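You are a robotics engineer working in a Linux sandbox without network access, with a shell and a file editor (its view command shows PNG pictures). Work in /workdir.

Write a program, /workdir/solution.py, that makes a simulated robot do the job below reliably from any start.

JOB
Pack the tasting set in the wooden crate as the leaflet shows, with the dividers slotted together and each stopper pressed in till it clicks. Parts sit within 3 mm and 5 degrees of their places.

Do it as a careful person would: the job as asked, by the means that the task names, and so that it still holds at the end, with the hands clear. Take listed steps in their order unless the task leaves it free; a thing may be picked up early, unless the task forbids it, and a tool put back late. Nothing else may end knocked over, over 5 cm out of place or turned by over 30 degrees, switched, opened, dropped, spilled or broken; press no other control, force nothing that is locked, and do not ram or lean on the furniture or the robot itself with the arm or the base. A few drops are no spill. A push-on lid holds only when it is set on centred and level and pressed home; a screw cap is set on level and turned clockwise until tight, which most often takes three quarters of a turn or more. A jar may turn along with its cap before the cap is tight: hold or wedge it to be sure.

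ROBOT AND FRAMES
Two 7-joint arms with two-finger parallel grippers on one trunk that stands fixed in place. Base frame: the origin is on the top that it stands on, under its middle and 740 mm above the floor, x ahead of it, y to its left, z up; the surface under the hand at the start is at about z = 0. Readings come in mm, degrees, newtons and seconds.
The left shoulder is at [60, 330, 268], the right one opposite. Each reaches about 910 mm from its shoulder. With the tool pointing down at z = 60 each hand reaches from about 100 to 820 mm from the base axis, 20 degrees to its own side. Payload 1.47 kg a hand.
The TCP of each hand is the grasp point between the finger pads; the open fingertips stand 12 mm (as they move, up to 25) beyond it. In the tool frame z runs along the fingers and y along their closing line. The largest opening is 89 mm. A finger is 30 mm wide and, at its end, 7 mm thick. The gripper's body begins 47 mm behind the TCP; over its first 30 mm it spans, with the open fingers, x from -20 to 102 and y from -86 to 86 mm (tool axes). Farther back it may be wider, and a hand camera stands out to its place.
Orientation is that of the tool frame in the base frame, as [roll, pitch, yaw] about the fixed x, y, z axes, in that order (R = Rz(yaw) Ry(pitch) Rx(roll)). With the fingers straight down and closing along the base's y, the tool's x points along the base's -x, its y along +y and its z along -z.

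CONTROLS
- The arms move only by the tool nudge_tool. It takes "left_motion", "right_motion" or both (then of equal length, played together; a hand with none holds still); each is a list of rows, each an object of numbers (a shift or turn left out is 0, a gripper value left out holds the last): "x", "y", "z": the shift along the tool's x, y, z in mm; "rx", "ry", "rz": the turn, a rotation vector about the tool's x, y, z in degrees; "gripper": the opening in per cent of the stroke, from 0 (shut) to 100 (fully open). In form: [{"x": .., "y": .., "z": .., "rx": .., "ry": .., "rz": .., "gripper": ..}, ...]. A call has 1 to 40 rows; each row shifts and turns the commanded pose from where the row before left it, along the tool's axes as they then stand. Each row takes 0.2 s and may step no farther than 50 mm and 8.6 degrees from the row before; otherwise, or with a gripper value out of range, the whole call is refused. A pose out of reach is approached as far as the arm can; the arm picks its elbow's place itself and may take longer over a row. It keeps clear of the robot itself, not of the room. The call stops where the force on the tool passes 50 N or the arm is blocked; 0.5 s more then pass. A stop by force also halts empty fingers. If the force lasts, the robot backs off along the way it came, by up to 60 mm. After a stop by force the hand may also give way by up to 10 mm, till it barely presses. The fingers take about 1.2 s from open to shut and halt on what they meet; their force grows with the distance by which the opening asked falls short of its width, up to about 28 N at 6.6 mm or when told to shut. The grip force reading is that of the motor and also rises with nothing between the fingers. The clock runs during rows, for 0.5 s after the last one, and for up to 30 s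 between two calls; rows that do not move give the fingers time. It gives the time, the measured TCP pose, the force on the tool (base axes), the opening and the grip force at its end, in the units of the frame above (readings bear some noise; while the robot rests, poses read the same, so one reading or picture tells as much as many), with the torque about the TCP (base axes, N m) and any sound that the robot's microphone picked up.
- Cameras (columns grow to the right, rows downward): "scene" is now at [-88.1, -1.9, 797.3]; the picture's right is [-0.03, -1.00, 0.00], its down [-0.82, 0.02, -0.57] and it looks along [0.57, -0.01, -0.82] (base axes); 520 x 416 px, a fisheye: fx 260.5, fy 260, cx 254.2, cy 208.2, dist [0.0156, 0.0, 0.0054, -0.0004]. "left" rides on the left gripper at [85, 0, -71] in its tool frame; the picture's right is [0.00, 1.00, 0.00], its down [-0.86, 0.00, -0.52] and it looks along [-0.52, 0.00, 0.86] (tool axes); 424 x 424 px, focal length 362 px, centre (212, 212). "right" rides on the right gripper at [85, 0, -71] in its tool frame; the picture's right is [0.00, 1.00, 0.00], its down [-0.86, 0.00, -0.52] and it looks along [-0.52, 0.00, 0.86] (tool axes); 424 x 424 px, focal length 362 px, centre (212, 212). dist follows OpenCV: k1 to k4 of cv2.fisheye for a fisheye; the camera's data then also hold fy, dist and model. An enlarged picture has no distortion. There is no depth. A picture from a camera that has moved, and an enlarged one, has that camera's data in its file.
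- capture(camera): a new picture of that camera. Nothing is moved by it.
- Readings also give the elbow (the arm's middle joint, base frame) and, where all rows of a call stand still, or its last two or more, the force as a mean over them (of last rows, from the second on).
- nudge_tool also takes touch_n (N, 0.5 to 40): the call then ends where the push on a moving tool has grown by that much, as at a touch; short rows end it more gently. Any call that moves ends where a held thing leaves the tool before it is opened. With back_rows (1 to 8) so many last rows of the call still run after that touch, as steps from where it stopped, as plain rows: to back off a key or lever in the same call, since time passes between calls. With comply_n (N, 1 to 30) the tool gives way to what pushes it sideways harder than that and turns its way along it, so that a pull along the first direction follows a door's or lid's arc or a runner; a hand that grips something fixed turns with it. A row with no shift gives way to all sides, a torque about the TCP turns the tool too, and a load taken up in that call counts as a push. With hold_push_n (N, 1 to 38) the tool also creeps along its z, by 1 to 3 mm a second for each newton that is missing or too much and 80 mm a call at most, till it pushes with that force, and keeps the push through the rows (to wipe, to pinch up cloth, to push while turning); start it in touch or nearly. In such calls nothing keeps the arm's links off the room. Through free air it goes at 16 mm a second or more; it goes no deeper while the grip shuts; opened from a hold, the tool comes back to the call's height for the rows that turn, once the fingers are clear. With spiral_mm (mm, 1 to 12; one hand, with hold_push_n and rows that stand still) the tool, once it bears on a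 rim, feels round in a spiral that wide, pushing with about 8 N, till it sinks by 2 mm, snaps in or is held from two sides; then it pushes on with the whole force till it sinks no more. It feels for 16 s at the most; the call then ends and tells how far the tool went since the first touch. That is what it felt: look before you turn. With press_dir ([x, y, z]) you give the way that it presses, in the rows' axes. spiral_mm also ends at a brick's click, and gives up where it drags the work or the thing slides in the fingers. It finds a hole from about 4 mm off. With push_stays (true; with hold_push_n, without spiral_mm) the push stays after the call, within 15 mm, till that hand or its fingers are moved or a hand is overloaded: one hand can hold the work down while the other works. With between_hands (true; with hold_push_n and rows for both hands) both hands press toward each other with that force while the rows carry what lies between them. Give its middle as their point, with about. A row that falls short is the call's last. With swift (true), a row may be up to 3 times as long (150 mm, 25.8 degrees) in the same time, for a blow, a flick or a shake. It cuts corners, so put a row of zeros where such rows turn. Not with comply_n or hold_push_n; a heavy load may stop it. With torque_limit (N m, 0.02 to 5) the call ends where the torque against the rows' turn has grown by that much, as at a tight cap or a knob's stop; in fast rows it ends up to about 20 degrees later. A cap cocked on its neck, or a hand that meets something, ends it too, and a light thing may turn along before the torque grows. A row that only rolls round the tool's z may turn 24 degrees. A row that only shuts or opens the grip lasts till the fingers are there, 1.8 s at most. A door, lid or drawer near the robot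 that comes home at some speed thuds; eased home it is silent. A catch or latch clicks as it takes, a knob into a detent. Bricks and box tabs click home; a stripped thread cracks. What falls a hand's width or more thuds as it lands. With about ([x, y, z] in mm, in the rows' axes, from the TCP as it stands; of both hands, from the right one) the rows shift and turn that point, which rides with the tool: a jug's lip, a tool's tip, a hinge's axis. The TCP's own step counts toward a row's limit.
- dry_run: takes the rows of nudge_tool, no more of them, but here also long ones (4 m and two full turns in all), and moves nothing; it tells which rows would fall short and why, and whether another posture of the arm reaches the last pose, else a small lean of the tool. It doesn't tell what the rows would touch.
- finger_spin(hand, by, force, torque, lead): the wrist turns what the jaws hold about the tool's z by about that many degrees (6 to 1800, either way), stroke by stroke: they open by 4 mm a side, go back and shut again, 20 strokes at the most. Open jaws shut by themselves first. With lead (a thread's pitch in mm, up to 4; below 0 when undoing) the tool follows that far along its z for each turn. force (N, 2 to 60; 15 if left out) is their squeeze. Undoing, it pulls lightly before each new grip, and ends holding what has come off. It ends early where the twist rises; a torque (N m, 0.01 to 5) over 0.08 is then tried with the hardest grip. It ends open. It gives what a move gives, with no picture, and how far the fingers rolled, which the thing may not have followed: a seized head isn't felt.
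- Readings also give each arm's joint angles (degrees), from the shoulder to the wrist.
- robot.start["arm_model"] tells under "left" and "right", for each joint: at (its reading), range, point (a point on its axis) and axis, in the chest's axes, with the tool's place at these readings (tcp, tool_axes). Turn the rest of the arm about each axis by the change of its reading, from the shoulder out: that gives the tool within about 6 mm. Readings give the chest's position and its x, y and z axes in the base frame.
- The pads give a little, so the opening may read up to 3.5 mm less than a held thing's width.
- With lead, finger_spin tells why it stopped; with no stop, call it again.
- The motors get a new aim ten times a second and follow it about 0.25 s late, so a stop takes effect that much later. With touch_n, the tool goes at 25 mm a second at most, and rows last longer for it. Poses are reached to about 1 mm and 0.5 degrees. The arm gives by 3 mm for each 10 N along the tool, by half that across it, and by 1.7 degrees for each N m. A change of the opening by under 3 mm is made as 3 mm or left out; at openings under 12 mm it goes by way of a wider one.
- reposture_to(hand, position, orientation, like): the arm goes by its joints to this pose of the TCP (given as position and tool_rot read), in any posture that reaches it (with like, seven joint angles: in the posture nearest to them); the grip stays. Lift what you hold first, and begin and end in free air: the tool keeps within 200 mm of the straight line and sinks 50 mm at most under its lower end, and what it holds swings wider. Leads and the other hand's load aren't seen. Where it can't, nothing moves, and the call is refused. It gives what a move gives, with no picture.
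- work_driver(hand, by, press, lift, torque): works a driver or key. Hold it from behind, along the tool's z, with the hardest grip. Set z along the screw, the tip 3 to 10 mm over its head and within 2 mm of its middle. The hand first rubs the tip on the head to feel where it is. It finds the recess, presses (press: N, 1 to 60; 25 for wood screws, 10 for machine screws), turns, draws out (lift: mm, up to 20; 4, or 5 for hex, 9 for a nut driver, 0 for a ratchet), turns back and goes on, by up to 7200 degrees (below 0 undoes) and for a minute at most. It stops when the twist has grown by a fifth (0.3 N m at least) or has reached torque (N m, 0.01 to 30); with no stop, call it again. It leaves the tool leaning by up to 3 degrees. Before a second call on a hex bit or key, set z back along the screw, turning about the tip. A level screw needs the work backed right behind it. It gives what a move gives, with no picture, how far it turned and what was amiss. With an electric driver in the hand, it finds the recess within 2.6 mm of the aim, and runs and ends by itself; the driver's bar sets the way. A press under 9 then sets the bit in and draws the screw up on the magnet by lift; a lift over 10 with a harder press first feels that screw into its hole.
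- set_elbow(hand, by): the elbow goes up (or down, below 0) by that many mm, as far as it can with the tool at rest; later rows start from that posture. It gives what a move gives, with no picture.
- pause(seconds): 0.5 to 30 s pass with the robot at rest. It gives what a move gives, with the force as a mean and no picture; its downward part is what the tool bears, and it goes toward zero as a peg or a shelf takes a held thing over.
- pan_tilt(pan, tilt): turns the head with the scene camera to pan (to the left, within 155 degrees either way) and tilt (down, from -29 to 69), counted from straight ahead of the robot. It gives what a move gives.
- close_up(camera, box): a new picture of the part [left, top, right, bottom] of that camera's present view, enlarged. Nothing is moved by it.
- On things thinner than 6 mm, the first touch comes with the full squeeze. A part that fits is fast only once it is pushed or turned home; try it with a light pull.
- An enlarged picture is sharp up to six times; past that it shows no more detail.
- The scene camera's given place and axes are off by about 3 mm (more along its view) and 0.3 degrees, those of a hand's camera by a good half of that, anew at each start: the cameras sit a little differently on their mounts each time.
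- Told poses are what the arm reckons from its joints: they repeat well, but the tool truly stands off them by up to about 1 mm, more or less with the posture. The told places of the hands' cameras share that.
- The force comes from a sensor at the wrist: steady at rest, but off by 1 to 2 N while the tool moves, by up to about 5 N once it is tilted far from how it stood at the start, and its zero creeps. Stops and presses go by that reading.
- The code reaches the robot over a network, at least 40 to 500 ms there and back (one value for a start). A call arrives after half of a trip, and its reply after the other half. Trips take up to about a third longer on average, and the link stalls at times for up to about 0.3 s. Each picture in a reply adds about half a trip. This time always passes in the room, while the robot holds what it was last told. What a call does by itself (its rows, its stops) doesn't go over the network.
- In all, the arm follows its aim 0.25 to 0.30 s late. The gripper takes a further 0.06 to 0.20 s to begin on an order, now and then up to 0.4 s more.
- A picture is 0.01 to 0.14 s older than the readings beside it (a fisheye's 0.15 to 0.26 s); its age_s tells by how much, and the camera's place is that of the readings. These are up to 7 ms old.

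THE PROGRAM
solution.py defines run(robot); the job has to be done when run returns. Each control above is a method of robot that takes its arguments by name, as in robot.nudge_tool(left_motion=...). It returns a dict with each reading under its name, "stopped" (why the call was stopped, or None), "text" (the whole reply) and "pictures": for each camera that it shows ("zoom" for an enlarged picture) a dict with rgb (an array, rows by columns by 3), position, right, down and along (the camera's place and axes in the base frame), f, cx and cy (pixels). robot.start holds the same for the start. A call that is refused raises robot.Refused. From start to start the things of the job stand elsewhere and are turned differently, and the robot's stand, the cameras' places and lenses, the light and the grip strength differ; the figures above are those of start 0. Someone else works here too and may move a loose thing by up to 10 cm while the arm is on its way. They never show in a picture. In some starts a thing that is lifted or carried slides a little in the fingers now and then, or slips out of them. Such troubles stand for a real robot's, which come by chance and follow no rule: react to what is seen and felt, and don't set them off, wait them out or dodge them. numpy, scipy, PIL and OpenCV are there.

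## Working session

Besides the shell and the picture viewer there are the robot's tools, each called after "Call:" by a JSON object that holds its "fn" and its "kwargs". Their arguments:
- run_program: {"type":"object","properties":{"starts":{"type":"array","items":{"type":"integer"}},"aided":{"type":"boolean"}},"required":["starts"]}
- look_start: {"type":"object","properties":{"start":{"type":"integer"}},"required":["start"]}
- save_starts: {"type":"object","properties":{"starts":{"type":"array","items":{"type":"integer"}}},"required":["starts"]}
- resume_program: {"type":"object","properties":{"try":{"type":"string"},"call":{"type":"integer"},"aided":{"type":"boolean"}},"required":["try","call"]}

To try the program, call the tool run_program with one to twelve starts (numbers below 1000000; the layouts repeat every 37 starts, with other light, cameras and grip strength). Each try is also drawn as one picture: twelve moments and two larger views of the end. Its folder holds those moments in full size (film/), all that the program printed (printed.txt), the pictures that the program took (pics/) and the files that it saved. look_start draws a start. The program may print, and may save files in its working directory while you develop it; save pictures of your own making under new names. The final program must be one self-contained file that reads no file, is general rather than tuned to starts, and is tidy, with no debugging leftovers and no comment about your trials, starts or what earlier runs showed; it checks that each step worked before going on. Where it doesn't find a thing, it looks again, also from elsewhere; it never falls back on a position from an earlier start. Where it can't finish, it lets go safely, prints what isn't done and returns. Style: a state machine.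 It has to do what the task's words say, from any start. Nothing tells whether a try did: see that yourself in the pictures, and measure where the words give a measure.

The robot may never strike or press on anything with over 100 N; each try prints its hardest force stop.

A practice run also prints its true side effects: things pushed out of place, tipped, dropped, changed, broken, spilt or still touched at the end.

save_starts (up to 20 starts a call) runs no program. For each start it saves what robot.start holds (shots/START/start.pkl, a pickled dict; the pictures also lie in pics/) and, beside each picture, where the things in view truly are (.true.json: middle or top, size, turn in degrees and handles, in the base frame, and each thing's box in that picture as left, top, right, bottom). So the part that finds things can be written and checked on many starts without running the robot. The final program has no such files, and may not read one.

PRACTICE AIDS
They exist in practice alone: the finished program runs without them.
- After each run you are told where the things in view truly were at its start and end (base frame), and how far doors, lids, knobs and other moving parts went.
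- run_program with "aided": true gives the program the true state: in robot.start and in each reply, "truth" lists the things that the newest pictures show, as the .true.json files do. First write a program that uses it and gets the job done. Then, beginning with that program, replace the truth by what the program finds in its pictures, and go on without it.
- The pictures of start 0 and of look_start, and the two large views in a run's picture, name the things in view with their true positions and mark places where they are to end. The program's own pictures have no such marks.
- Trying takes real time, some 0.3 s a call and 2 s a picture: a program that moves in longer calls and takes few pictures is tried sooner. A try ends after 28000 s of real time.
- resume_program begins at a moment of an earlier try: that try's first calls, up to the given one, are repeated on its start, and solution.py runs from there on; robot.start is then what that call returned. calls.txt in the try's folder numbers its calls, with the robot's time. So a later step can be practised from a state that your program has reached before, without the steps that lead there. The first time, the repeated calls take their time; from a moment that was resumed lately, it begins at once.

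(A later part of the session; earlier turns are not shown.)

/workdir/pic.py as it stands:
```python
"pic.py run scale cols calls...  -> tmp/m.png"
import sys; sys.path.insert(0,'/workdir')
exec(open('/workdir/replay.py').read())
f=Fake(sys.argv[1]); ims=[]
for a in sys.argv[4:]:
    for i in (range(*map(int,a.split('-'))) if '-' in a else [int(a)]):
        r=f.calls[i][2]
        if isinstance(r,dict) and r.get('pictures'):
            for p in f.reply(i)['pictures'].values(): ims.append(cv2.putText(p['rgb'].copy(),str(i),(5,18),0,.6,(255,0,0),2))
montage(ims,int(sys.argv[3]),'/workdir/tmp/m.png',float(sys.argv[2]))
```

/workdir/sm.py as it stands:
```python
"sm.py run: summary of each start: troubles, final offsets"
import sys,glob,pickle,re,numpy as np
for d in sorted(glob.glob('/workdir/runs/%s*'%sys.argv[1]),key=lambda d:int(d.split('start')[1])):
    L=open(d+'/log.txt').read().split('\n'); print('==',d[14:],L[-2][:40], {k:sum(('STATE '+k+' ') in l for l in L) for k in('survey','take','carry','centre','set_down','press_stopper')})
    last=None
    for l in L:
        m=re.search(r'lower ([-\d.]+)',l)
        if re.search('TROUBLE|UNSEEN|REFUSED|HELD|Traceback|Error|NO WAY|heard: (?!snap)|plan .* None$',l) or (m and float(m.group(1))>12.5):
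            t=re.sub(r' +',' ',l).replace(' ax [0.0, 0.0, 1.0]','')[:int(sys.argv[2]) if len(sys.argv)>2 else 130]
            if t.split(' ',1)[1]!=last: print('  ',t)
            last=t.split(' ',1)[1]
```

Call:
{"fn": "run_program", "kwargs": {"starts": [3,9,10,12,13,16,21,26], "aided": true}}

```text
start 3: the program ran to its end; ended at 1802 s after 1248 calls; force stops 0; side effects: none; picture: runs/027_start3/film.png
truly, at the start (base frame, mm): wooden crate middle [365.0, 30.0, 35.0], turned -90.0 degrees; long divider middle [405.0, 298.0, 32.0], turned -90.0 degrees; long divider middle [445.0, 298.0, 32.0], turned -90.0 degrees; short divider middle [285.0, 290.0, 32.0], turned -90.0 degrees; short divider middle [325.0, 290.0, 32.0], turned -90.0 degrees; short divider middle [365.0, 290.0, 32.0], turned -90.0 degrees; blue bottle middle [357.0, -334.0, 57.0], turned 90.0 degrees; blue shot glass middle [136.0, -164.0, 30.0], turned -175.0 degrees; blue shot glass middle [357.0, -206.0, 39.0], turned 90.0 degrees; blue shot glass middle [418.0, -340.0, 39.0], turned -174.0 degrees; green bottle middle [496.0, -338.0, 57.0], turned 46.0 degrees; green shot glass middle [164.0, -211.0, 20.0], turned 96.0 degrees; green shot glass middle [357.0, -142.0, 39.0], turned 90.0 degrees; green shot glass middle [562.0, -257.0, 20.0], turned -72.0 degrees; orange bottle middle [290.0, -359.0, 57.0], turned 109.0 degrees; orange shot glass middle [445.0, -166.0, 39.0], turned -112.0 degrees
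truly, at the end (base frame, mm): wooden crate middle [366.0, 30.0, 35.0], turned -90.0 degrees; long divider middle [338.0, 29.0, 38.0], turned -90.0 degrees; long divider middle [395.0, 29.0, 38.0], turned -90.0 degrees; short divider middle [367.0, 86.0, 38.0], turned 180.0 degrees; short divider middle [367.0, 29.0, 38.0], turned 180.0 degrees; short divider middle [367.0, -28.0, 38.0], turned 180.0 degrees; blue bottle middle [424.0, 115.0, 63.0], turned 91.0 degrees; blue shot glass middle [424.0, 0.0, 45.0], turned -176.0 degrees; blue shot glass middle [424.0, 58.0, 45.0], turned 104.0 degrees; blue shot glass middle [424.0, -57.0, 45.0], turned -128.0 degrees; green bottle middle [367.0, 115.0, 63.0], turned 47.0 degrees; green shot glass middle [367.0, 0.0, 45.0], turned 107.0 degrees; green shot glass middle [366.0, 58.0, 45.0], turned 75.0 degrees; green shot glass middle [366.0, -55.0, 45.0], turned 73.0 degrees; orange bottle middle [310.0, 115.0, 63.0], turned 105.0 degrees; orange shot glass middle [309.0, 58.0, 45.0], turned -97.0 degrees
Trouble in state take: stopped in row 5 (right hand): the held thing left the tool; the commanded pose is now the measured one
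Trouble in state carry: the green glass can't be put there as it is held
The tasting set is packed.
calls 1248 clock 1802.3 cpu 96

start 9: the program ran to its end; ended at 1592 s after 983 calls; force stops 0; side effects: none; picture: runs/027_start9/film.png
truly, at the start (base frame, mm): wooden crate middle [365.0, 80.0, 35.0], turned -90.0 degrees; long divider middle [405.0, 348.0, 32.0], turned -90.0 degrees; long divider middle [445.0, 348.0, 32.0], turned -90.0 degrees; short divider middle [285.0, 340.0, 32.0], turned -90.0 degrees; short divider middle [325.0, 340.0, 32.0], turned -90.0 degrees; short divider middle [365.0, 340.0, 32.0], turned -90.0 degrees; blue bottle middle [567.0, -270.0, 22.0], turned -85.0 degrees; blue shot glass middle [253.0, -218.0, 39.0], turned 5.0 degrees; blue shot glass middle [357.0, -156.0, 39.0], turned 90.0 degrees; blue shot glass middle [444.0, -220.0, 39.0], turned 90.0 degrees; green bottle middle [406.0, -303.0, 57.0], turned 149.0 degrees; green shot glass middle [144.0, -103.0, 30.0], turned -117.0 degrees; green shot glass middle [357.0, -92.0, 39.0], turned 90.0 degrees; green shot glass middle [444.0, -156.0, 39.0], turned 90.0 degrees; orange bottle middle [216.0, -302.0, 57.0], turned -60.0 degrees; orange shot glass middle [470.0, -77.0, 39.0], turned -2.0 degrees
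truly, at the end (base frame, mm): wooden crate middle [366.0, 81.0, 35.0], turned -90.0 degrees; long divider middle [338.0, 80.0, 38.0], turned -90.0 degrees; long divider middle [395.0, 80.0, 38.0], turned -90.0 degrees; short divider middle [367.0, 137.0, 38.0], turned 180.0 degrees; short divider middle [366.0, 80.0, 38.0], turned 180.0 degrees; short divider middle [367.0, 23.0, 38.0], turned -180.0 degrees; blue bottle middle [423.0, 167.0, 63.0], turned -154.0 degrees; blue shot glass middle [423.0, -4.0, 45.0], turned 50.0 degrees; blue shot glass middle [422.0, 108.0, 45.0], turned 90.0 degrees; blue shot glass middle [424.0, 51.0, 45.0], turned 90.0 degrees; green bottle middle [366.0, 167.0, 63.0], turned 148.0 degrees; green shot glass middle [366.0, -4.0, 45.0], turned -26.0 degrees; green shot glass middle [366.0, 109.0, 45.0], turned 135.0 degrees; green shot glass middle [365.0, 51.0, 45.0], turned 105.0 degrees; orange bottle middle [310.0, 167.0, 63.0], turned -60.0 degrees; orange shot glass middle [310.0, 109.0, 45.0], turned -32.0 degrees
Trouble in state take: the stopper isn't seen where it was
The tasting set is packed.
calls 983 clock 1591.7 cpu 68

start 10: the program ran to its end; ended at 1720 s after 1140 calls; force stops 0; side effects: none; picture: runs/027_start10/film.png
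truly, at the start (base frame, mm): wooden crate middle [315.0, 80.0, 35.0], turned -90.0 degrees; long divider middle [355.0, 348.0, 32.0], turned -90.0 degrees; long divider middle [395.0, 348.0, 32.0], turned -90.0 degrees; short divider middle [235.0, 340.0, 32.0], turned -90.0 degrees; short divider middle [275.0, 340.0, 32.0], turned -90.0 degrees; short divider middle [315.0, 340.0, 32.0], turned -90.0 degrees; blue bottle middle [327.0, -394.0, 27.0], turned -176.0 degrees; blue shot glass middle [83.0, -116.0, 30.0], turned -94.0 degrees; blue shot glass middle [307.0, -156.0, 39.0], turned 90.0 degrees; blue shot glass middle [518.0, -299.0, 20.0], turned -76.0 degrees; green bottle middle [394.0, -284.0, 57.0], turned 90.0 degrees; green shot glass middle [184.0, -101.0, 39.0], turned 178.0 degrees; green shot glass middle [307.0, -92.0, 39.0], turned 90.0 degrees; green shot glass middle [394.0, -156.0, 39.0], turned 90.0 degrees; orange bottle middle [220.0, -284.0, 57.0], turned 90.0 degrees; orange shot glass middle [394.0, -92.0, 39.0], turned 90.0 degrees
truly, at the end (base frame, mm): wooden crate middle [316.0, 81.0, 35.0], turned -90.0 degrees; long divider middle [288.0, 80.0, 38.0], turned -90.0 degrees; long divider middle [345.0, 80.0, 38.0], turned -90.0 degrees; short divider middle [317.0, 137.0, 38.0], turned 180.0 degrees; short divider middle [317.0, 81.0, 38.0], turned -180.0 degrees; short divider middle [317.0, 23.0, 38.0], turned -180.0 degrees; blue bottle middle [373.0, 167.0, 63.0], turned -138.0 degrees; blue shot glass middle [373.0, 53.0, 45.0], turned -49.0 degrees; blue shot glass middle [374.0, 110.0, 45.0], turned 135.0 degrees; blue shot glass middle [374.0, -6.0, 45.0], turned 63.0 degrees; green bottle middle [317.0,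 167.0, 63.0], turned 90.0 degrees; green shot glass middle [316.0, 52.0, 45.0], turned 131.0 degrees; green shot glass middle [316.0, 109.0, 45.0], turned 135.0 degrees; green shot glass middle [317.0, -6.0, 45.0], turned 90.0 degrees; orange bottle middle [259.0, 167.0, 63.0], turned 90.0 degrees; orange shot glass middle [260.0, 108.0, 45.0], turned 150.0 degrees
Trouble in state take: the fingers didn't get hold of the blue glass
The tasting set is packed.
calls 1140 clock 1720.0 cpu 84

start 12: the program ran to its end; ended at 1723 s after 1021 calls; force stops 0; side effects: none; picture: runs/027_start12/film.png
truly, at the start (base frame, mm): wooden crate middle [365.0, 130.0, 35.0], turned -90.0 degrees; long divider middle [405.0, 398.0, 32.0], turned -90.0 degrees; long divider middle [445.0, 398.0, 32.0], turned -90.0 degrees; short divider middle [285.0, 390.0, 32.0], turned -90.0 degrees; short divider middle [325.0, 390.0, 32.0], turned -90.0 degrees; short divider middle [365.0, 390.0, 32.0], turned -90.0 degrees; blue bottle middle [351.0, -263.0, 57.0], turned -67.0 degrees; blue shot glass middle [247.0, -91.0, 39.0], turned -84.0 degrees; blue shot glass middle [357.0, -106.0, 39.0], turned 90.0 degrees; blue shot glass middle [444.0, -170.0, 39.0], turned 90.0 degrees; green bottle middle [474.0, -265.0, 57.0], turned 104.0 degrees; green shot glass middle [270.0, -170.0, 39.0], turned 90.0 degrees; green shot glass middle [357.0, -42.0, 39.0], turned 90.0 degrees; green shot glass middle [444.0, -106.0, 39.0], turned 90.0 degrees; orange bottle middle [150.0, -267.0, 22.0], turned -92.0 degrees; orange shot glass middle [444.0, -42.0, 39.0], turned 90.0 degrees
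truly, at the end (base frame, mm): wooden crate middle [366.0, 131.0, 35.0], turned -90.0 degrees; long divider middle [337.0, 131.0, 38.0], turned -90.0 degrees; long divider middle [394.0, 130.0, 38.0], turned -90.0 degrees; short divider middle [366.0, 188.0, 38.0], turned -180.0 degrees; short divider middle [365.0, 131.0, 38.0], turned -180.0 degrees; short divider middle [366.0, 74.0, 38.0], turned 180.0 degrees; blue bottle middle [422.0, 216.0, 63.0], turned -66.0 degrees; blue shot glass middle [423.0, 103.0, 45.0], turned -68.0 degrees; blue shot glass middle [423.0, 161.0, 45.0], turned 90.0 degrees; blue shot glass middle [423.0, 46.0, 45.0], turned 90.0 degrees; green bottle middle [366.0, 218.0, 63.0], turned 104.0 degrees; green shot glass middle [365.0, 46.0, 45.0], turned 90.0 degrees; green shot glass middle [366.0, 160.0, 45.0], turned 75.0 degrees; green shot glass middle [366.0, 104.0, 45.0], turned 75.0 degrees; orange bottle middle [309.0, 216.0, 63.0], turned -103.0 degrees; orange shot glass middle [307.0, 160.0, 45.0], turned 106.0 degrees
Trouble in state set_down: the orange bottle lands on something
The tasting set is packed.
calls 1021 clock 1723.3 cpu 65

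start 13: the program ran to its end; ended at 1744 s after 1191 calls; force stops 0; side effects: none; picture: runs/027_start13/film.png
truly, at the start (base frame, mm): wooden crate middle [315.0, 80.0, 35.0], turned -90.0 degrees; long divider middle [355.0, 348.0, 32.0], turned -90.0 degrees; long divider middle [395.0, 348.0, 32.0], turned -90.0 degrees; short divider middle [235.0, 340.0, 32.0], turned -90.0 degrees; short divider middle [275.0, 340.0, 32.0], turned -90.0 degrees; short divider middle [315.0, 340.0, 32.0], turned -90.0 degrees; blue bottle middle [307.0, -284.0, 57.0], turned 90.0 degrees; blue shot glass middle [220.0, -92.0, 39.0], turned 90.0 degrees; blue shot glass middle [307.0, -156.0, 39.0], turned 90.0 degrees; blue shot glass middle [394.0, -220.0, 39.0], turned 90.0 degrees; green bottle middle [440.0, -317.0, 57.0], turned 155.0 degrees; green shot glass middle [93.0, -218.0, 30.0], turned 170.0 degrees; green shot glass middle [307.0, -92.0, 39.0], turned 90.0 degrees; green shot glass middle [509.0, -209.0, 20.0], turned -100.0 degrees; orange bottle middle [201.0, -380.0, 22.0], turned 2.0 degrees; orange shot glass middle [381.0, -122.0, 39.0], turned -36.0 degrees
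truly, at the end (base frame, mm): wooden crate middle [317.0, 80.0, 35.0], turned -90.0 degrees; long divider middle [289.0, 79.0, 38.0], turned -90.0 degrees; long divider middle [346.0, 79.0, 38.0], turned -90.0 degrees; short divider middle [318.0, 136.0, 38.0], turned -180.0 degrees; short divider middle [318.0, 80.0, 38.0], turned -180.0 degrees; short divider middle [318.0, 23.0, 38.0], turned -180.0 degrees; blue bottle middle [373.0, 167.0, 63.0], turned 90.0 degrees; blue shot glass middle [375.0, 109.0, 45.0], turned 136.0 degrees; blue shot glass middle [375.0, 51.0, 45.0], turned 60.0 degrees; blue shot glass middle [374.0, -6.0, 45.0], turned 90.0 degrees; green bottle middle [316.0, 164.0, 63.0], turned 154.0 degrees; green shot glass middle [317.0, 52.0, 45.0], turned -115.0 degrees; green shot glass middle [316.0, 109.0, 45.0], turned 90.0 degrees; green shot glass middle [316.0, -4.0, 45.0], turned -79.0 degrees; orange bottle middle [260.0, 166.0, 63.0], turned 94.0 degrees; orange shot glass middle [261.0, 109.0, 45.0], turned -36.0 degrees
Trouble in state take: the fingers didn't get hold of the blue glass
Trouble in state take: the green glass isn't seen where it was
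The tasting set is packed.
calls 1191 clock 1743.6 cpu 83

start 16: the program ran to its end; ended at 1352 s after 928 calls; force stops 0; side effects: none; picture: runs/027_start16/film.png
truly, at the start (base frame, mm): wooden crate middle [365.0, 80.0, 35.0], turned -90.0 degrees; long divider middle [405.0, 348.0, 32.0], turned -90.0 degrees; long divider middle [445.0, 348.0, 32.0], turned -90.0 degrees; short divider middle [285.0, 340.0, 32.0], turned -90.0 degrees; short divider middle [325.0, 340.0, 32.0], turned -90.0 degrees; short divider middle [365.0, 340.0, 32.0], turned -90.0 degrees; blue bottle middle [357.0, -284.0, 57.0], turned 90.0 degrees; blue shot glass middle [252.0, -141.0, 39.0], turned -111.0 degrees; blue shot glass middle [357.0, -156.0, 39.0], turned 90.0 degrees; blue shot glass middle [495.0, -237.0, 39.0], turned -27.0 degrees; green bottle middle [464.0, -318.0, 57.0], turned 163.0 degrees; green shot glass middle [93.0, -196.0, 30.0], turned -126.0 degrees; green shot glass middle [357.0, -92.0, 39.0], turned 90.0 degrees; green shot glass middle [421.0, -158.0, 39.0], turned -75.0 degrees; orange bottle middle [285.0, -270.0, 57.0], turned -2.0 degrees; orange shot glass middle [444.0, -92.0, 39.0], turned 90.0 degrees
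truly, at the end (base frame, mm): wooden crate middle [366.0, 80.0, 35.0], turned -90.0 degrees; long divider middle [337.0, 79.0, 38.0], turned -90.0 degrees; long divider middle [394.0, 79.0, 38.0], turned -90.0 degrees; short divider middle [366.0, 136.0, 38.0], turned -180.0 degrees; short divider middle [366.0, 79.0, 38.0], turned 180.0 degrees; short divider middle [366.0, 22.0, 38.0], turned 180.0 degrees; blue bottle middle [424.0, 166.0, 63.0], turned 90.0 degrees; blue shot glass middle [423.0, 52.0, 45.0], turned -97.0 degrees; blue shot glass middle [423.0, 107.0, 45.0], turned 90.0 degrees; blue shot glass middle [422.0, -7.0, 45.0], turned 2.0 degrees; green bottle middle [365.0, 166.0, 63.0], turned 163.0 degrees; green shot glass middle [367.0, -6.0, 45.0], turned -66.0 degrees; green shot glass middle [365.0, 108.0, 45.0], turned 90.0 degrees; green shot glass middle [365.0, 51.0, 45.0], turned -90.0 degrees; orange bottle middle [309.0, 166.0, 63.0], turned 0.0 degrees; orange shot glass middle [308.0, 108.0, 45.0], turned 135.0 degrees
The tasting set is packed.
calls 928 clock 1351.9 cpu 54

start 21: the program ran to its end; ended at 2464 s after 1376 calls; force stops 0; side effects: none; picture: runs/027_start21/film.png
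truly, at the start (base frame, mm): wooden crate middle [315.0, -20.0, 35.0], turned -90.0 degrees; long divider middle [355.0, 248.0, 32.0], turned -90.0 degrees; long divider middle [395.0, 248.0, 32.0], turned -90.0 degrees; short divider middle [235.0, 240.0, 32.0], turned -90.0 degrees; short divider middle [275.0, 240.0, 32.0], turned -90.0 degrees; short divider middle [315.0, 240.0, 32.0], turned -90.0 degrees; blue bottle middle [516.0, -291.0, 22.0], turned 96.0 degrees; blue shot glass middle [92.0, -212.0, 30.0], turned -120.0 degrees; blue shot glass middle [307.0, -256.0, 39.0], turned 90.0 degrees; blue shot glass middle [396.0, -402.0, 39.0], turned -108.0 degrees; green bottle middle [515.0, -383.0, 22.0], turned 87.0 degrees; green shot glass middle [212.0, -340.0, 39.0], turned -19.0 degrees; green shot glass middle [261.0, -189.0, 39.0], turned -138.0 degrees; green shot glass middle [394.0, -256.0, 39.0], turned 90.0 degrees; orange bottle middle [214.0, -477.0, 22.0], turned -2.0 degrees; orange shot glass middle [394.0, -192.0, 39.0], turned 90.0 degrees
truly, at the end (base frame, mm): wooden crate middle [317.0, -20.0, 35.0], turned -90.0 degrees; long divider middle [288.0, -19.0, 38.0], turned -90.0 degrees; long divider middle [346.0, -19.0, 38.0], turned -90.0 degrees; short divider middle [317.0, 38.0, 38.0], turned -180.0 degrees; short divider middle [317.0, -20.0, 38.0], turned -179.0 degrees; short divider middle [317.0, -76.0, 38.0], turned 180.0 degrees; blue bottle middle [516.0, -291.0, 22.0], turned 96.0 degrees; blue shot glass middle [374.0, -105.0, 45.0], turned 48.0 degrees; blue shot glass middle [373.0, 10.0, 45.0], turned 93.0 degrees; blue shot glass middle [374.0, -48.0, 45.0], turned -107.0 degrees; green bottle middle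 [318.0, 66.0, 63.0], turned -168.0 degrees; green shot glass middle [317.0, -48.0, 45.0], turned 48.0 degrees; green shot glass middle [317.0, 10.0, 45.0], turned -77.0 degrees; green shot glass middle [318.0, -105.0, 45.0], turned 166.0 degrees; orange bottle middle [261.0, 67.0, 63.0], turned 151.0 degrees; orange shot glass middle [259.0, -106.0, 45.0], turned 90.0 degrees
Trouble in state choose: nothing of this step can be reached
Trouble in state choose: nothing of this step can be reached
Trouble in state choose: nothing of this step can be reached
Trouble in state choose: nothing of this step can be reached
Trouble in state take: the blue glass isn't seen where it was
Trouble in state carry: stopped in row 13 (right hand): the held thing left the tool; the commanded pose is now the measured one
Trouble in state take: the fingers didn't get hold of the orange glass
Not done: blue bottle not packed, stopper of the blue bottle not clicked in
calls 1376 clock 2463.6 cpu 138

start 26: the program ran to its end; ended at 1807 s after 1206 calls; force stops 0; side effects: none; picture: runs/027_start26/film.png
truly, at the start (base frame, mm): wooden crate middle [365.0, 30.0, 35.0], turned -90.0 degrees; long divider middle [405.0, 298.0, 32.0], turned -90.0 degrees; long divider middle [445.0, 298.0, 32.0], turned -90.0 degrees; short divider middle [285.0, 290.0, 32.0], turned -90.0 degrees; short divider middle [325.0, 290.0, 32.0], turned -90.0 degrees; short divider middle [365.0, 290.0, 32.0], turned -90.0 degrees; blue bottle middle [566.0, -343.0, 22.0], turned 93.0 degrees; blue shot glass middle [182.0, -194.0, 34.0], turned 76.0 degrees; blue shot glass middle [357.0, -206.0, 39.0], turned 90.0 degrees; blue shot glass middle [444.0, -270.0, 39.0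], turned 90.0 degrees; green bottle middle [431.0, -345.0, 57.0], turned 110.0 degrees; green shot glass middle [270.0, -270.0, 39.0], turned 90.0 degrees; green shot glass middle [357.0, -142.0, 39.0], turned 90.0 degrees; green shot glass middle [444.0, -206.0, 39.0], turned 90.0 degrees; orange bottle middle [270.0, -334.0, 57.0], turned 90.0 degrees; orange shot glass middle [444.0, -142.0, 39.0], turned 90.0 degrees
truly, at the end (base frame, mm): wooden crate middle [367.0, 31.0, 35.0], turned -90.0 degrees; long divider middle [339.0, 30.0, 38.0], turned -90.0 degrees; long divider middle [396.0, 30.0, 38.0], turned -90.0 degrees; short divider middle [368.0, 87.0, 38.0], turned 180.0 degrees; short divider middle [368.0, 30.0, 38.0], turned 180.0 degrees; short divider middle [367.0, -27.0, 38.0], turned 180.0 degrees; blue bottle middle [425.0, 116.0, 63.0], turned 109.0 degrees; blue shot glass middle [424.0, 58.0, 45.0], turned -34.0 degrees; blue shot glass middle [424.0, -56.0, 45.0], turned 170.0 degrees; blue shot glass middle [423.0, 2.0, 45.0], turned 90.0 degrees; green bottle middle [368.0, 117.0, 63.0], turned 170.0 degrees; green shot glass middle [366.0, -55.0, 45.0], turned 89.0 degrees; green shot glass middle [366.0, 58.0, 45.0], turned 123.0 degrees; green shot glass middle [368.0, 2.0, 45.0], turned 75.0 degrees; orange bottle middle [311.0, 117.0, 63.0], turned 90.0 degrees; orange shot glass middle [310.0, 59.0, 45.0], turned 143.0 degrees
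Trouble in state take: stopped in row 5 (right hand): the held thing left the tool; the commanded pose is now the measured one
Trouble in state carry: stopped in row 6 (right hand): the held thing left the tool; the commanded pose is now the measured one
Trouble in state carry: the blue glass can't be put there as it is held
Trouble in state seat_solid: the blue glass doesn't go in
The tasting set is packed.
calls 1206 clock 1806.8 cpu 76
```

```bash
cd /workdir; python3 sm.py 027 150
```

```text
== 027_start3 1248/1802   REPOSTURE right {'survey': 2, 'take': 28, 'carry': 28, 'centre': 2, 'set_down': 7, 'press_stopper': 3}
   215/362 lower 17.2 xy [-0.4 0. ] F [0.1, 2.7, -0.7]
   262/437 lower 41.6 xy [-0.7 0.1] F [-0.3, -0.1, -0.7]
   307/500 lower 42.3 xy [ 0.3 -0.4] F [-1.4, 0.6, 0.1]
   612/924 lower 14.1 xy [0.2 0.2] F [0.1, -0.3, -0.4]
   875/1261 TROUBLE take stopped in row 5 (right hand): the held thing left the tool; the commanded pose is now the measured one
   963/1386 HELD green glass [ 157.8 -209.6 86.3] ax [-0.97, 0.24, 0.03] changed 9.6 err [-7.2 1.4 -3.7] tilt 86 gap 43.2
   963/1386 TROUBLE carry the green glass can't be put there as it is held
== 027_start9 983/1592   REPOSTURE right {'survey': 2, 'take': 24, 'carry': 22, 'centre': 0, 'set_down': 2, 'press_stopper': 3}
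   258/474 lower 41.8 xy [-0.2 0.4] F [-0.7, -0.9, 0.0]
   495/850 TROUBLE take the stopper isn't seen where it was
   872/1407 NO WAY [ 253.4 -218.3 150.2]
== 027_start10 1140/1720   REPOSTURE right {'survey': 2, 'take': 28, 'carry': 26, 'centre': 1, 'set_down': 5, 'press_stopper': 3}
   316/554 lower 40.8 xy [-0.3 -0.8] F [-2.9, -0.3, 1.0]
   481/800 HELD blue bottle [ 560.6 -519.9 118.3] ax [-0.0, -0.0, 1.0] changed 0.3 err [-0.4 -0.9 2.3] tilt 0 gap 43.2
   854/1280 TROUBLE take the fingers didn't get hold of the blue glass
   935/1402 NO WAY [ -11.7 -131.4 140.6]
   997/1500 NO WAY [ 18.9 -179.3 125.6]
== 027_start12 1021/1723   REPOSTURE right {'survey': 2, 'take': 23, 'carry': 22, 'centre': 1, 'set_down': 3, 'press_stopper': 3}
   392/751 HELD orange bottle [ 147.7 -266.4 92.2] ax [-1.0, 0.03, -0.0] changed 0.2 err [-3.3 -0.4 4.2] tilt 122 gap 43.2
   398/763 HELD orange bottle [ 514.5 -309.7 94. ] ax [-0.71, 0.7, 0.0] changed 0.2 err [-2.5 2.3 4. ] tilt 140 gap 43.2
   401/770 lower 25.6 xy [-0.2 0.3] F [0.7, -0.5, -0.8]
   401/770 TROUBLE set_down the orange bottle lands on something
   410/785 lower 24.1 xy [0.3 0.1] F [0.5, -0.6, -1.3]
   488/933 HELD orange bottle [ 514.6 -363.4 92. ] ax [0.1, 0.99, 0.04] changed 0.3 err [-0.4 -4.4 -0. ] tilt 90 gap 43.6
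   494/944 HELD orange bottle [ 559.9 -204.7 118. ] changed 0.3 err [-0.1 0.3 -4. ] tilt 2 gap 43.6
== 027_start13 1191/1744   REPOSTURE right {'survey': 3, 'take': 27, 'carry': 24, 'centre': 0, 'set_down': 4, 'press_stopper': 3}
   275/441 lower 41.3 xy [0.3 0.2] F [-2.0, -0.3, 0.2]
   324/520 lower 43.4 xy [0.3 0.5] F [-0.5, 0.0, -0.2]
   697/1041 TROUBLE take the fingers didn't get hold of the blue glass
   949/1380 TROUBLE take the green glass isn't seen where it was
   1024/1497 NO WAY [ 260. -280. 150.2]
== 027_start16 928/1352   REPOSTURE right {'survey': 1, 'take': 21, 'carry': 21, 'centre': 0, 'set_down': 1, 'press_stopper': 3}
   133/236 HELD long divider [404.5 345. 78.9] yaw 90.3 changed 0.1 err [ 0.5 -3. 0.4] tilt 0 gap 2.8
   140/244 HELD long divider [335.7 78.5 133.3] yaw 89.7 changed 0.1 err [ 0.7 -3.5 -0.2] tilt 0 gap 2.8
   302/503 HELD short divider [365.5 338.5 78.4] yaw -89.8 changed 0.5 err [ 0.5 -2.5 -0.1] tilt 0 gap 2.8
   312/518 lower 42.1 xy [-0.3 -0.2] F [-1.3, -0.2, 0.2]
== 027_start21 1376/2464   REPOSTURE right {'survey': 8, 'take': 34, 'carry': 28, 'centre': 0, 'set_down': 8, 'press_stopper': 2}
   215/428 lower 42.6 xy [-0.4 0.7] F [-2.3, -0.5, 1.7]
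   263/508 lower 41.6 xy [-0.5 -0.3] F [0.3, 0.1, 0.0]
   313/599 lower 40.3 xy [-0.4 -0.6] F [-3.3, 0.2, 0.6]
   333/635 plan blue bottle [ 517.9 -289.6 21.9] ax [0.99, 0.1, 0.06] None
   522/970 TROUBLE choose nothing of this step can be reached
   566/1046 plan blue bottle [ 517.6 -289.5 21.9] ax [0.99, 0.09, 0.06] None
   566/1046 TROUBLE choose nothing of this step can be reached
   608/1124 plan blue bottle [ 517.4 -289.5 21.9] ax [0.99, 0.1, 0.06] None
   608/1124 TROUBLE choose nothing of this step can be reached
   650/1205 plan blue bottle [ 517.2 -289.5 21.9] ax [0.99, 0.09, 0.06] None
   650/1205 TROUBLE choose nothing of this step can be reached
   881/1598 NO WAY [ 221.8 -254.7 150.2]
   923/1678 TROUBLE take the blue glass isn't seen where it was
   1018/1865 NO WAY [259.8 10.2 157.4]
   1087/1984 ['heard: thud']
   1087/1984 TROUBLE carry stopped in row 13 (right hand): the held thing left the tool; the commanded pose is now the measured one
   1168/2117 TROUBLE take the fingers didn't get hold of the orange glass
== 027_start26 1206/1807   REPOSTURE right {'survey': 3, 'take': 27, 'carry': 31, 'centre': 0, 'set_down': 4, 'press_stopper': 3}
   274/469 HELD short divider [366.9 30.3 133. ] yaw 179.8 changed 0.6 err [-1.1 -0.7 4.5] tilt 0 gap 2.9
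   279/477 lower 48.1 xy [ 0.5 -0.2] F [-2.4, 0.1, 1.3]
   318/537 lower 41.5 xy [-0.4 -0.2] F [-1.4, -0.4, 0.9]
   419/692 NO WAY [ 533.2 -516.8 103.7]
   662/1008 TROUBLE take stopped in row 5 (right hand): the held thing left the tool; the commanded pose is now the measured one
   746/1129 TROUBLE carry stopped in row 6 (right hand): the held thing left the tool; the commanded pose is now the measured one
   804/1217 HELD blue glass [424.8 59.3 124.8] ax [0.0, -0.0, 1.0] changed 9.1 err [-1.2 1.3 1.8] tilt 1 gap 41.2
   805/1217 TROUBLE carry the blue glass can't be put there as it is held
   867/1316 HELD blue glass [ 177.5 -194.1 100.1] ax [-0.0, -0.0, 1.0] changed 0.3 err [-5.5 -0.1 -3.9] tilt 15 gap 43.9
   874/1325 HELD blue glass [423.7 59.3 115.8] ax [0.0, -0.0, 1.0] changed 0.3 err [-5.3 2.3 -4.2] tilt 15 gap 43.9
   876/1328 lower 38.4 xy [-0.4 0.3] F [-0.5, -0.3, 1.9]
   884/1336 HELD blue glass [424.7 59.3 116.5] ax [-0.0, -0.0, 1.0] changed 0.3 err [-5.3 2.3 -4.5] tilt 15 gap 43.9
   888/1342 lower 38.7 xy [1.1 0.2] F [0.1, -0.4, 1.7]
   896/1350 HELD blue glass [424.8 59. 115.9] ax [-0.0, -0.0, 1.0] changed 0.3 err [-5.2 2. -4.1] tilt 15 gap 43.6
   899/1354 lower 38.7 xy [0.5 1.1] F [0.5, -0.4, 1.3]
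   908/1364 HELD blue glass [423.4 57.2 115.4] ax [0.0, -0.0, 1.0] changed 0.3 err [-5.6 1.2 -4.6] tilt 15 gap 43.6
   910/1367 lower 37.5 xy [ 0.9 -0.2] F [0.0, -0.4, 1.3]
   918/1375 HELD blue glass [422.7 60.1 116.3] ax [-0.0, -0.0, 1.0] changed 0.3 err [-6.3 1.1 -4.7] tilt 15 gap 43.2
   920/1379 lower 37.2 xy [-0.5 -0.6] F [-0.1, -0.6, 1.5]
   929/1388 HELD blue glass [425.2 58.1 115.8] ax [-0.0, -0.0, 1.0] changed 0.3 err [-5.8 0.1 -4.2] tilt 15 gap 43.2
   931/1392 lower 37.2 xy [-0.8 1. ] F [0.2, -0.4, 1.3]
   933/1394 TROUBLE seat_solid the blue glass doesn't go in
   1023/1533 NO WAY [ 271.6 -269.3 150.2]
```

```bash
cd /workdir && g(){ awk -F/ -v a=$2 -v b=$3 '($1+0>=a && $1+0<=b)' runs/$1/log.txt | grep -v "STATE" | sed 's/  */ /g' | cut -c1-${4:-210}; echo; }; g 027_start12 380 402; g 027_start9 860 873; g 027_start10 838 855;  g 027_start13 680 697; g 027_start13 940 949; g 027_start21 915 923; g 027_start21 1010 1018;  g 027_start21 1155 1168
```

```text
385/738 fit track orange bottle [ 147.7 -266.7 22.3] ax [-1.0, 0.03, 0.0] moved [-1. -1.4 0. ] 0deg q0.44 err [-2.3 0.3 0.3] tilt 90
389/748 gap 44.0
392/751 HELD orange bottle [ 147.7 -266.4 92.2] ax [-1.0, 0.03, -0.0] changed 0.2 err [-3.3 -0.4 4.2] tilt 122 gap 43.2
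398/763 HELD orange bottle [ 514.5 -309.7 94. ] ax [-0.71, 0.7, 0.0] changed 0.2 err [-2.5 2.3 4. ] tilt 140 gap 43.2
401/770 lower 25.6 xy [-0.2 0.3] F [0.7, -0.5, -0.8]
401/770 TROUBLE set_down the orange bottle lands on something

860/1388 lower 0.3 xy [0.7 0.3] F [1.1, -0.7, 0.7]
865/1392 offset blue glass [-0.3 1.4] q0.65 err [0.1 0.9 0. ] tilt 0
865/1392 plan blue glass [ 253.4 -218.3 39. ] ax [0.0, 0.0, 1.0] left b0 w44 c0/2/10 lean 0/0 way [0. 0. 1.] to blue glass [422.7 -5.4 46. ] ax [0.0, 0.0, 1.0]
871/1407 REPOSTURE right
872/1407 DRY left hand would fall short: row 34 (row 34: the arm would meet the other arm; short by 14.0 mm and 4.0 degrees; no clear posture reaches the last pose from here; it does with the tool turned by [-1
872/1407 NO WAY [ 253.4 -218.3 150.2]
872/1407 plan blue glass [ 253.4 -218.3 39. ] ax [0.0, 0.0, 1.0] left b0 w44 c0/5/10 lean 0/0 way [0. 0. 1.] to blue glass [422.7 -5.4 46. ] ax [0.0, 0.0, 1.0]

839/1252 REPOSTURE right
847/1267 fit track blue glass [ 82. -116.6 30. ] ax [0.0, 0.0, 1.0] moved [-1.6 -0.5 0. ] 0deg q0.62 err [-1. -0.6 0. ] tilt 0
853/1278 gap 0.0
854/1280 TROUBLE take the fingers didn't get hold of the blue glass

681/1021 lower -0.2 xy [0. 0.5] F [-0.1, 0.0, 0.4]
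686/1025 offset green glass [-0.6 -0.3] q0.51 err [-0.4 -0.2 -0. ] tilt 0
686/1025 plan blue glass [219.3 -92.4 39. ] ax [0.0, 0.0, 1.0] right b0 w44 c0/2/7 lean 0/0 way [0. 0. 1.] to blue glass [372.9 108. 46. ] ax [0.0, 0.0, 1.0]
692/1031 fit track blue glass [219.7 -92.6 39. ] ax [0.0, 0.0, 1.0] moved [ 0.3 -0.2 0. ] 0deg q0.57 err [-0.3 -0.6 0. ] tilt 0
696/1039 gap 0.0
697/1041 TROUBLE take the fingers didn't get hold of the blue glass

940/1368 offset blue glass [ 0.6 -0.4] q0.56 err [-0.2 -0.1 -0. ] tilt 0
940/1368 plan green glass [ 92.7 -217.8 30. ] ax [0.0, 0.0, 1.0] right b-30 w44 c1/12/7 lean 30/30 way [0. 0. 1.] to green glass [ 335. -205. 40.] ax [0.0, 0.0, 1.0]
948/1380 fit track green glass [ 93.6 -219.4 30. ] ax [0.0, 0.0, 1.0] moved [ 0.9 -1.6 0. ] 0deg q0.33 err [ 0.6 -1.4 0. ] tilt 0
949/1380 fit track green glass [ 92.7 -217.8 30. ] ax [0.0, 0.0, 1.0] moved [0. 0. 0.] 0deg q0.00 err [-0.3 0.2 0. ] tilt 0
949/1380 TROUBLE take the green glass isn't seen where it was

915/1663 plan blue glass [ 92.9 -210.6 30. ] ax [0.0, 0.0, 1.0] right b-30 w44 c1/11/7 lean 30/30 way [0. 0. 1.] to blue glass [ 395. -355. 40.] ax [0.0, 0.0, 1.0]
922/1678 fit track blue glass [ 92.6 -208.5 30. ] ax [0.0, 0.0, 1.0] moved [-0.3 2.1 0. ] 0deg q0.24 err [0.6 3.5 0. ] tilt 0
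923/1678 fit track blue glass [ 92.9 -210.6 30. ] ax [0.0, 0.0, 1.0] moved [0. 0. 0.] 0deg q0.00 err [0.9 1.4 0. ] tilt 0
923/1678 TROUBLE take the blue glass isn't seen where it was

1010/1859 gap 43.5
1016/1865 DRY left hand would fall short: row 5, 6, 7, 8, 9, 10, 11, 12, 13, 14, 15, 16, 17, 18, 19, 20, 21, 22, 23, 24 (row 5: the arm would meet the other arm; short by 10.0 mm and 1.0 degrees; another postur
1017/1865 DRY left hand would fall short: row 1 (row 1: the arm is stretched; short by 59.0 mm and 0.0 degrees; no clear posture reaches the last pose from here; it does with the tool turned by [-29.0, 8.0, 0.0
1018/1865 DRY left hand would fall short: row 5, 6, 7, 8, 9, 10, 11, 12, 13, 14, 15, 16, 17, 18, 19, 20, 21, 22, 23, 24 (row 5: the arm would meet the other arm; short by 10.0 mm and 1.0 degrees; another postur
1018/1865 NO WAY [259.8 10.2 157.4]

1155/2095 crate sight_crate [318. -18.7] -89.9 q0.66 [array([317., -20.])]
1155/2095 crate sight_crate [316.9 -18.5] -89.9 q0.63 [array([317., -20.])]
1155/2095 offset green glass [-0.3 0.6] q0.57 err [0.6 1.3 0. ] tilt 0
1155/2095 plan orange glass [ 500.1 -399.1 30. ] ax [0.0, 0.0, 1.0] right b0 w44 c0/1/9 lean 0/0 way [0. 0. 1.] to orange glass [260. -47.1 46. ] ax [0.0, 0.0, 1.0]
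1162/2104 fit track orange glass [ 499.6 -399.5 30. ] ax [0.0, 0.0, 1.0] moved [-0.5 -0.4 0. ] 0deg q0.46 err [ 30.6 105.5 0. ] tilt 0
1167/2114 gap 0.0
1168/2117 TROUBLE take the fingers didn't get hold of the orange glass
```

```bash
cd /workdir && grep -h "plan .*bottle" runs/02[3-7]_*/log.txt | grep -v "ax \[-\?0.0, -\?0.0, 1.0\] \(right\|left\)" | grep -v None | sed 's/  */ /g' | cut -c1-190 | head -30; grep -h "HELD.*bottle" runs/02[3-7]_*/log.txt | sed 's/  */ /g' | cut -c1-150 | head -20
```

```text
391/658 plan orange bottle [ 151.2 -446. 21.2] ax [-0.89, -0.45, 0.01] right b-45 w44 c2/16/12 lean 45/45 way [0. 0. 1.] to orange bottle [ 575. -310. 48.5] ax [0.0, 0.0, 1.0]
437/733 plan orange bottle [ 151.3 -445.8 21.2] ax [-0.89, -0.45, 0.01] right b-45 w44 c2/16/12 lean 45/45 way [0. 0. 1.] to orange bottle [ 575. -310. 48.5] ax [0.0, 0.0, 1.0]
478/804 plan orange bottle [ 151.3 -445.9 21.2] ax [-0.89, -0.45, 0.01] right b45 w44 c2/16/12 lean 45/45 way [0. 0. 1.] to orange bottle [ 530. -520. 48.5] ax [0.0, 0.0, 1.0]
521/882 plan orange bottle [ 151.5 -445.7 21.2] ax [-0.89, -0.46, 0.01] right b45 w44 c2/16/12 lean 45/45 way [0. 0. 1.] to orange bottle [ 530. -520. 48.5] ax [0.0, 0.0, 1.0]
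567/965 plan orange bottle [ 151.2 -446. 21.2] ax [-0.89, -0.45, 0.01] right b-45 w44 c2/16/12 lean 45/45 way [0. 0. 1.] to orange bottle [ 575. -310. 48.5] ax [0.0, 0.0, 1.0]
615/1046 plan orange bottle [ 151.5 -445.9 21.2] ax [-0.89, -0.45, 0.01] right b-45 w44 c2/16/12 lean 45/45 way [0. 0. 1.] to orange bottle [ 575. -310. 48.5] ax [0.0, 0.0, 1.0]
661/1126 plan orange bottle [ 151.3 -446.2 21.2] ax [-0.89, -0.45, 0.01] right b-45 w44 c2/16/12 lean 45/45 way [0. 0. 1.] to orange bottle [ 575. -310. 48.5] ax [0.0, 0.0, 1.0]
397/667 plan orange bottle [ 151.9 -446.2 21.4] ax [-0.89, -0.45, -0.01] right b-45 w44 c2/16/12 lean 46/45 way [0. 0. 1.] to orange bottle [ 575. -310. 48.5] ax [0.0, 0.0, 1.0]
407/694 plan orange bottle [ 151.9 -446.2 21.4] ax [-0.89, -0.45, -0.01] right b60 w44 c2/11/16 lean 31/60 way [0. 0. 1.] to orange bottle [ 185. -460. 48.5] ax [0.0, 0.0, 1.0]
407/694 plan orange bottle [ 151.9 -446.2 21.4] ax [-0.89, -0.45, -0.01] right b-90 w44 c2/5/4 lean 1/0 way [0. 0. 1.] to orange bottle [ 185. -460. 23.] ax [-0.0, -1.0, 0.0]
407/694 plan orange bottle [ 151.9 -446.2 21.4] ax [-0.89, -0.45, -0.01] right b90 w44 c2/6/4 lean 1/0 way [0. 0. 1.] to orange bottle [ 185. -460. 23.] ax [0.0, 1.0, 0.0]
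407/694 plan orange bottle [ 151.9 -446.2 21.4] ax [-0.89, -0.45, -0.01] right b-90 w44 c7/5/4 lean 1/0 way [0. 0. 1.] to orange bottle [ 185. -460. 23.] ax [-0.71, -0.71, 0.0]
407/694 plan orange bottle [ 151.9 -446.2 21.4] ax [-0.89, -0.45, -0.01] right b90 w44 c7/5/4 lean 1/0 way [0. 0. 1.] to orange bottle [ 185. -460. 23.] ax [0.0, 1.0, 0.0]
407/694 plan orange bottle [ 151.9 -446.2 21.4] ax [-0.89, -0.45, -0.01] right b120 w44 c2/8/7 lean 29/30 way [0. 0. 1.] to orange bottle [ 185. -460. 23.] ax [0.0, 1.0, 0.0]
381/656 plan green bottle [ 569.7 -252.4 20.9] ax [1.0, -0.05, 0.04] right b75 w44 c4/4/25 lean 13/75 way [0. 0. 1.] to green bottle [ 530. -415. 48.5] ax [0.0, 0.0, 1.0]
400/708 plan orange bottle [ 228.1 -332.7 22.4] ax [-0.18, -0.98, -0.01] right b-120 w44 c6/12/7 lean 30/30 way [0. 0. 1.] to orange bottle [ 395. -220. 32.] ax [-1.0, 0.0, 0.0]
439/776 plan orange bottle [ 396.6 -220.1 31.7] ax [-1.0, 0.0, -0.0] right b75 w44 c2/8/25 lean 15/75 way [0. 0. 1.] to orange bottle [ 575. -310. 48.5] ax [0.0, 0.0, 1.0]
415/994 plan orange bottle [ 270. -346.2 22.1] ax [0.1, -1.0, 0.01] right b90 w44 c4/11/4 lean 15/0 way [0.3 0. 1. ] to orange bottle [ 515. -310. 23.] ax [-0.0, -1.0, 0.0]
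468/1105 plan orange bottle [ 231.7 -318.1 21.6] ax [-0.04, -1.0, -0.02] right b-45 w44 c2/19/11 lean 46/45 way [0. 0. 1.] to orange bottle [ 215. -310. 48.5] ax [0.0, 0.0, 1.0]
550/1266 plan orange bottle [ 237.6 -378.9 22. ] ax [0.32, -0.95, -0.03] right b-60 w44 c6/12/7 lean 32/30 way [0. 0. 1.] to orange bottle [ 515. -310. 23.] ax [-1.0, 0.0, 0.0]
596/1366 plan orange bottle [ 516.8 -291.7 22.4] ax [-1.0, 0.01, 0.01] right b-30 w44 c2/20/7 lean 60/30 way [0. 0. 1.] to orange bottle [ 530. -415. 48.5] ax [0.0, 0.0, 1.0]
602/1388 plan orange bottle [ 515.1 -292.8 22.4] ax [-1.0, 0.04, 0.01] left b-45 w44 c2/12/12 lean 45/45 way [0. 0. 1.] to orange bottle [ 515. -310. 48.5] ax [0.0, 0.0, 1.0]
393/801 plan green bottle [ 569.4 -252.7 21.4] ax [1.0, -0.05, 0.04] right b75 w44 c4/4/25 lean 13/75 way [0. 0. 1.] to green bottle [ 530. -415. 48.5] ax [0.0, 0.0, 1.0]
359/665 plan blue bottle [ 374. -445.1 23.9] ax [0.09, -0.99, 0.05] right b75 w44 c2/14/25 lean 19/75 way [-0.2 -0.2 0.9] to blue bottle [ 530. -505. 48.5] ax [0.0, 0.0, 1.0]
432/800 plan blue bottle [ 376.5 -433.9 23.5] ax [0.05, -1.0, 0.05] right b-90 w44 c7/5/4 lean 3/0 way [0. 0. 1.] to blue bottle [ 530. -505. 23.] ax [-0.0, -1.0, 0.0]
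474/870 plan orange bottle [ 293.1 -449.2 23.1] ax [0.07, -1.0, -0.0] right b75 w44 c2/12/27 lean 15/75 way [0. 0. 1.] to orange bottle [ 605. -385. 48.5] ax [0.0, 0.0, 1.0]
530/970 plan blue bottle [ 530.1 -503.7 22.3] ax [-0.01, -1.0, 0.01] right b-45 w44 c2/12/11 lean 45/45 way [0. 0. 1.] to blue bottle [ 260. -235. 57.5] ax [0.0, 0.0, 1.0]
388/734 plan orange bottle [ 148.4 -265.7 21.7] ax [-1.0, 0.03, 0.0] right b-120 w44 c6/11/7 lean 30/30 way [0. 0. 1.] to orange bottle [ 515. -310. 23.] ax [-0.71, 0.71, 0.0]
402/680 plan orange bottle [ 151.3 -446.2 21. ] ax [-0.89, -0.45, 0.0] right b60 w44 c2/11/18 lean 30/60 way [0. 0. 1.] to orange bottle [ 575. -310. 48.5] ax [0.0, 0.0, 1.0]
408/700 plan orange bottle [ 151.3 -446.2 21. ] ax [-0.89, -0.45, 0.0] right b-30 w44 c2/24/4 lean 60/30 way [0. 0. 1.] to orange bottle [ 530. -520. 48.5] ax [0.0, 0.0, 1.0]
407/829 HELD green bottle [ 568.2 -252.7 92.4] ax [1.0, -0.04, 0.04] changed 0.6 err [-2.8 0.3 -0.6] tilt 90 gap 42.8
413/841 HELD green bottle [ 530.1 -415.3 118. ] ax [-0.0, 0.0, 1.0] changed 0.6 err [ 0.1 -0.3 -3. ] tilt 2 gap 42.8
403/763 HELD orange bottle [ 147. -266.4 83.1] ax [-0.9, 0.03, -0.43] changed 9.3 err [-5. -0.4 -1.9] tilt 116 gap 43.6
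481/800 HELD blue bottle [ 560.6 -519.9 118.3] ax [-0.0, -0.0, 1.0] changed 0.3 err [-0.4 -0.9 2.3] tilt 0 gap 43.2
392/751 HELD orange bottle [ 147.7 -266.4 92.2] ax [-1.0, 0.03, -0.0] changed 0.2 err [-3.3 -0.4 4.2] tilt 122 gap 43.2
398/763 HELD orange bottle [ 514.5 -309.7 94. ] ax [-0.71, 0.7, 0.0] changed 0.2 err [-2.5 2.3 4. ] tilt 140 gap 43.2
488/933 HELD orange bottle [ 514.6 -363.4 92. ] ax [0.1, 0.99, 0.04] changed 0.3 err [-0.4 -4.4 -0. ] tilt 90 gap 43.6
494/944 HELD orange bottle [ 559.9 -204.7 118. ] ax [0.0, 0.0, 1.0] changed 0.3 err [-0.1 0.3 -4. ] tilt 2 gap 43.6
```

```bash
cd /workdir && python3 pic.py 027_start12 1 3 384 391 397 && grep -n "" runs/027_start12/calls.txt | sed -n 384,393p | cut -c1-150
```

```text
384:384 738.8 s dry_run
385:385 739.1 s capture
386:386 740.7 s nudge_tool
387:387 744.5 s nudge_tool
388:388 745.7 s nudge_tool
389:389 747.7 s nudge_tool
390:390 749.6 s nudge_tool
391:391 750.9 s pause
392:392 751.2 s capture
393:393 751.9 s dry_run
```

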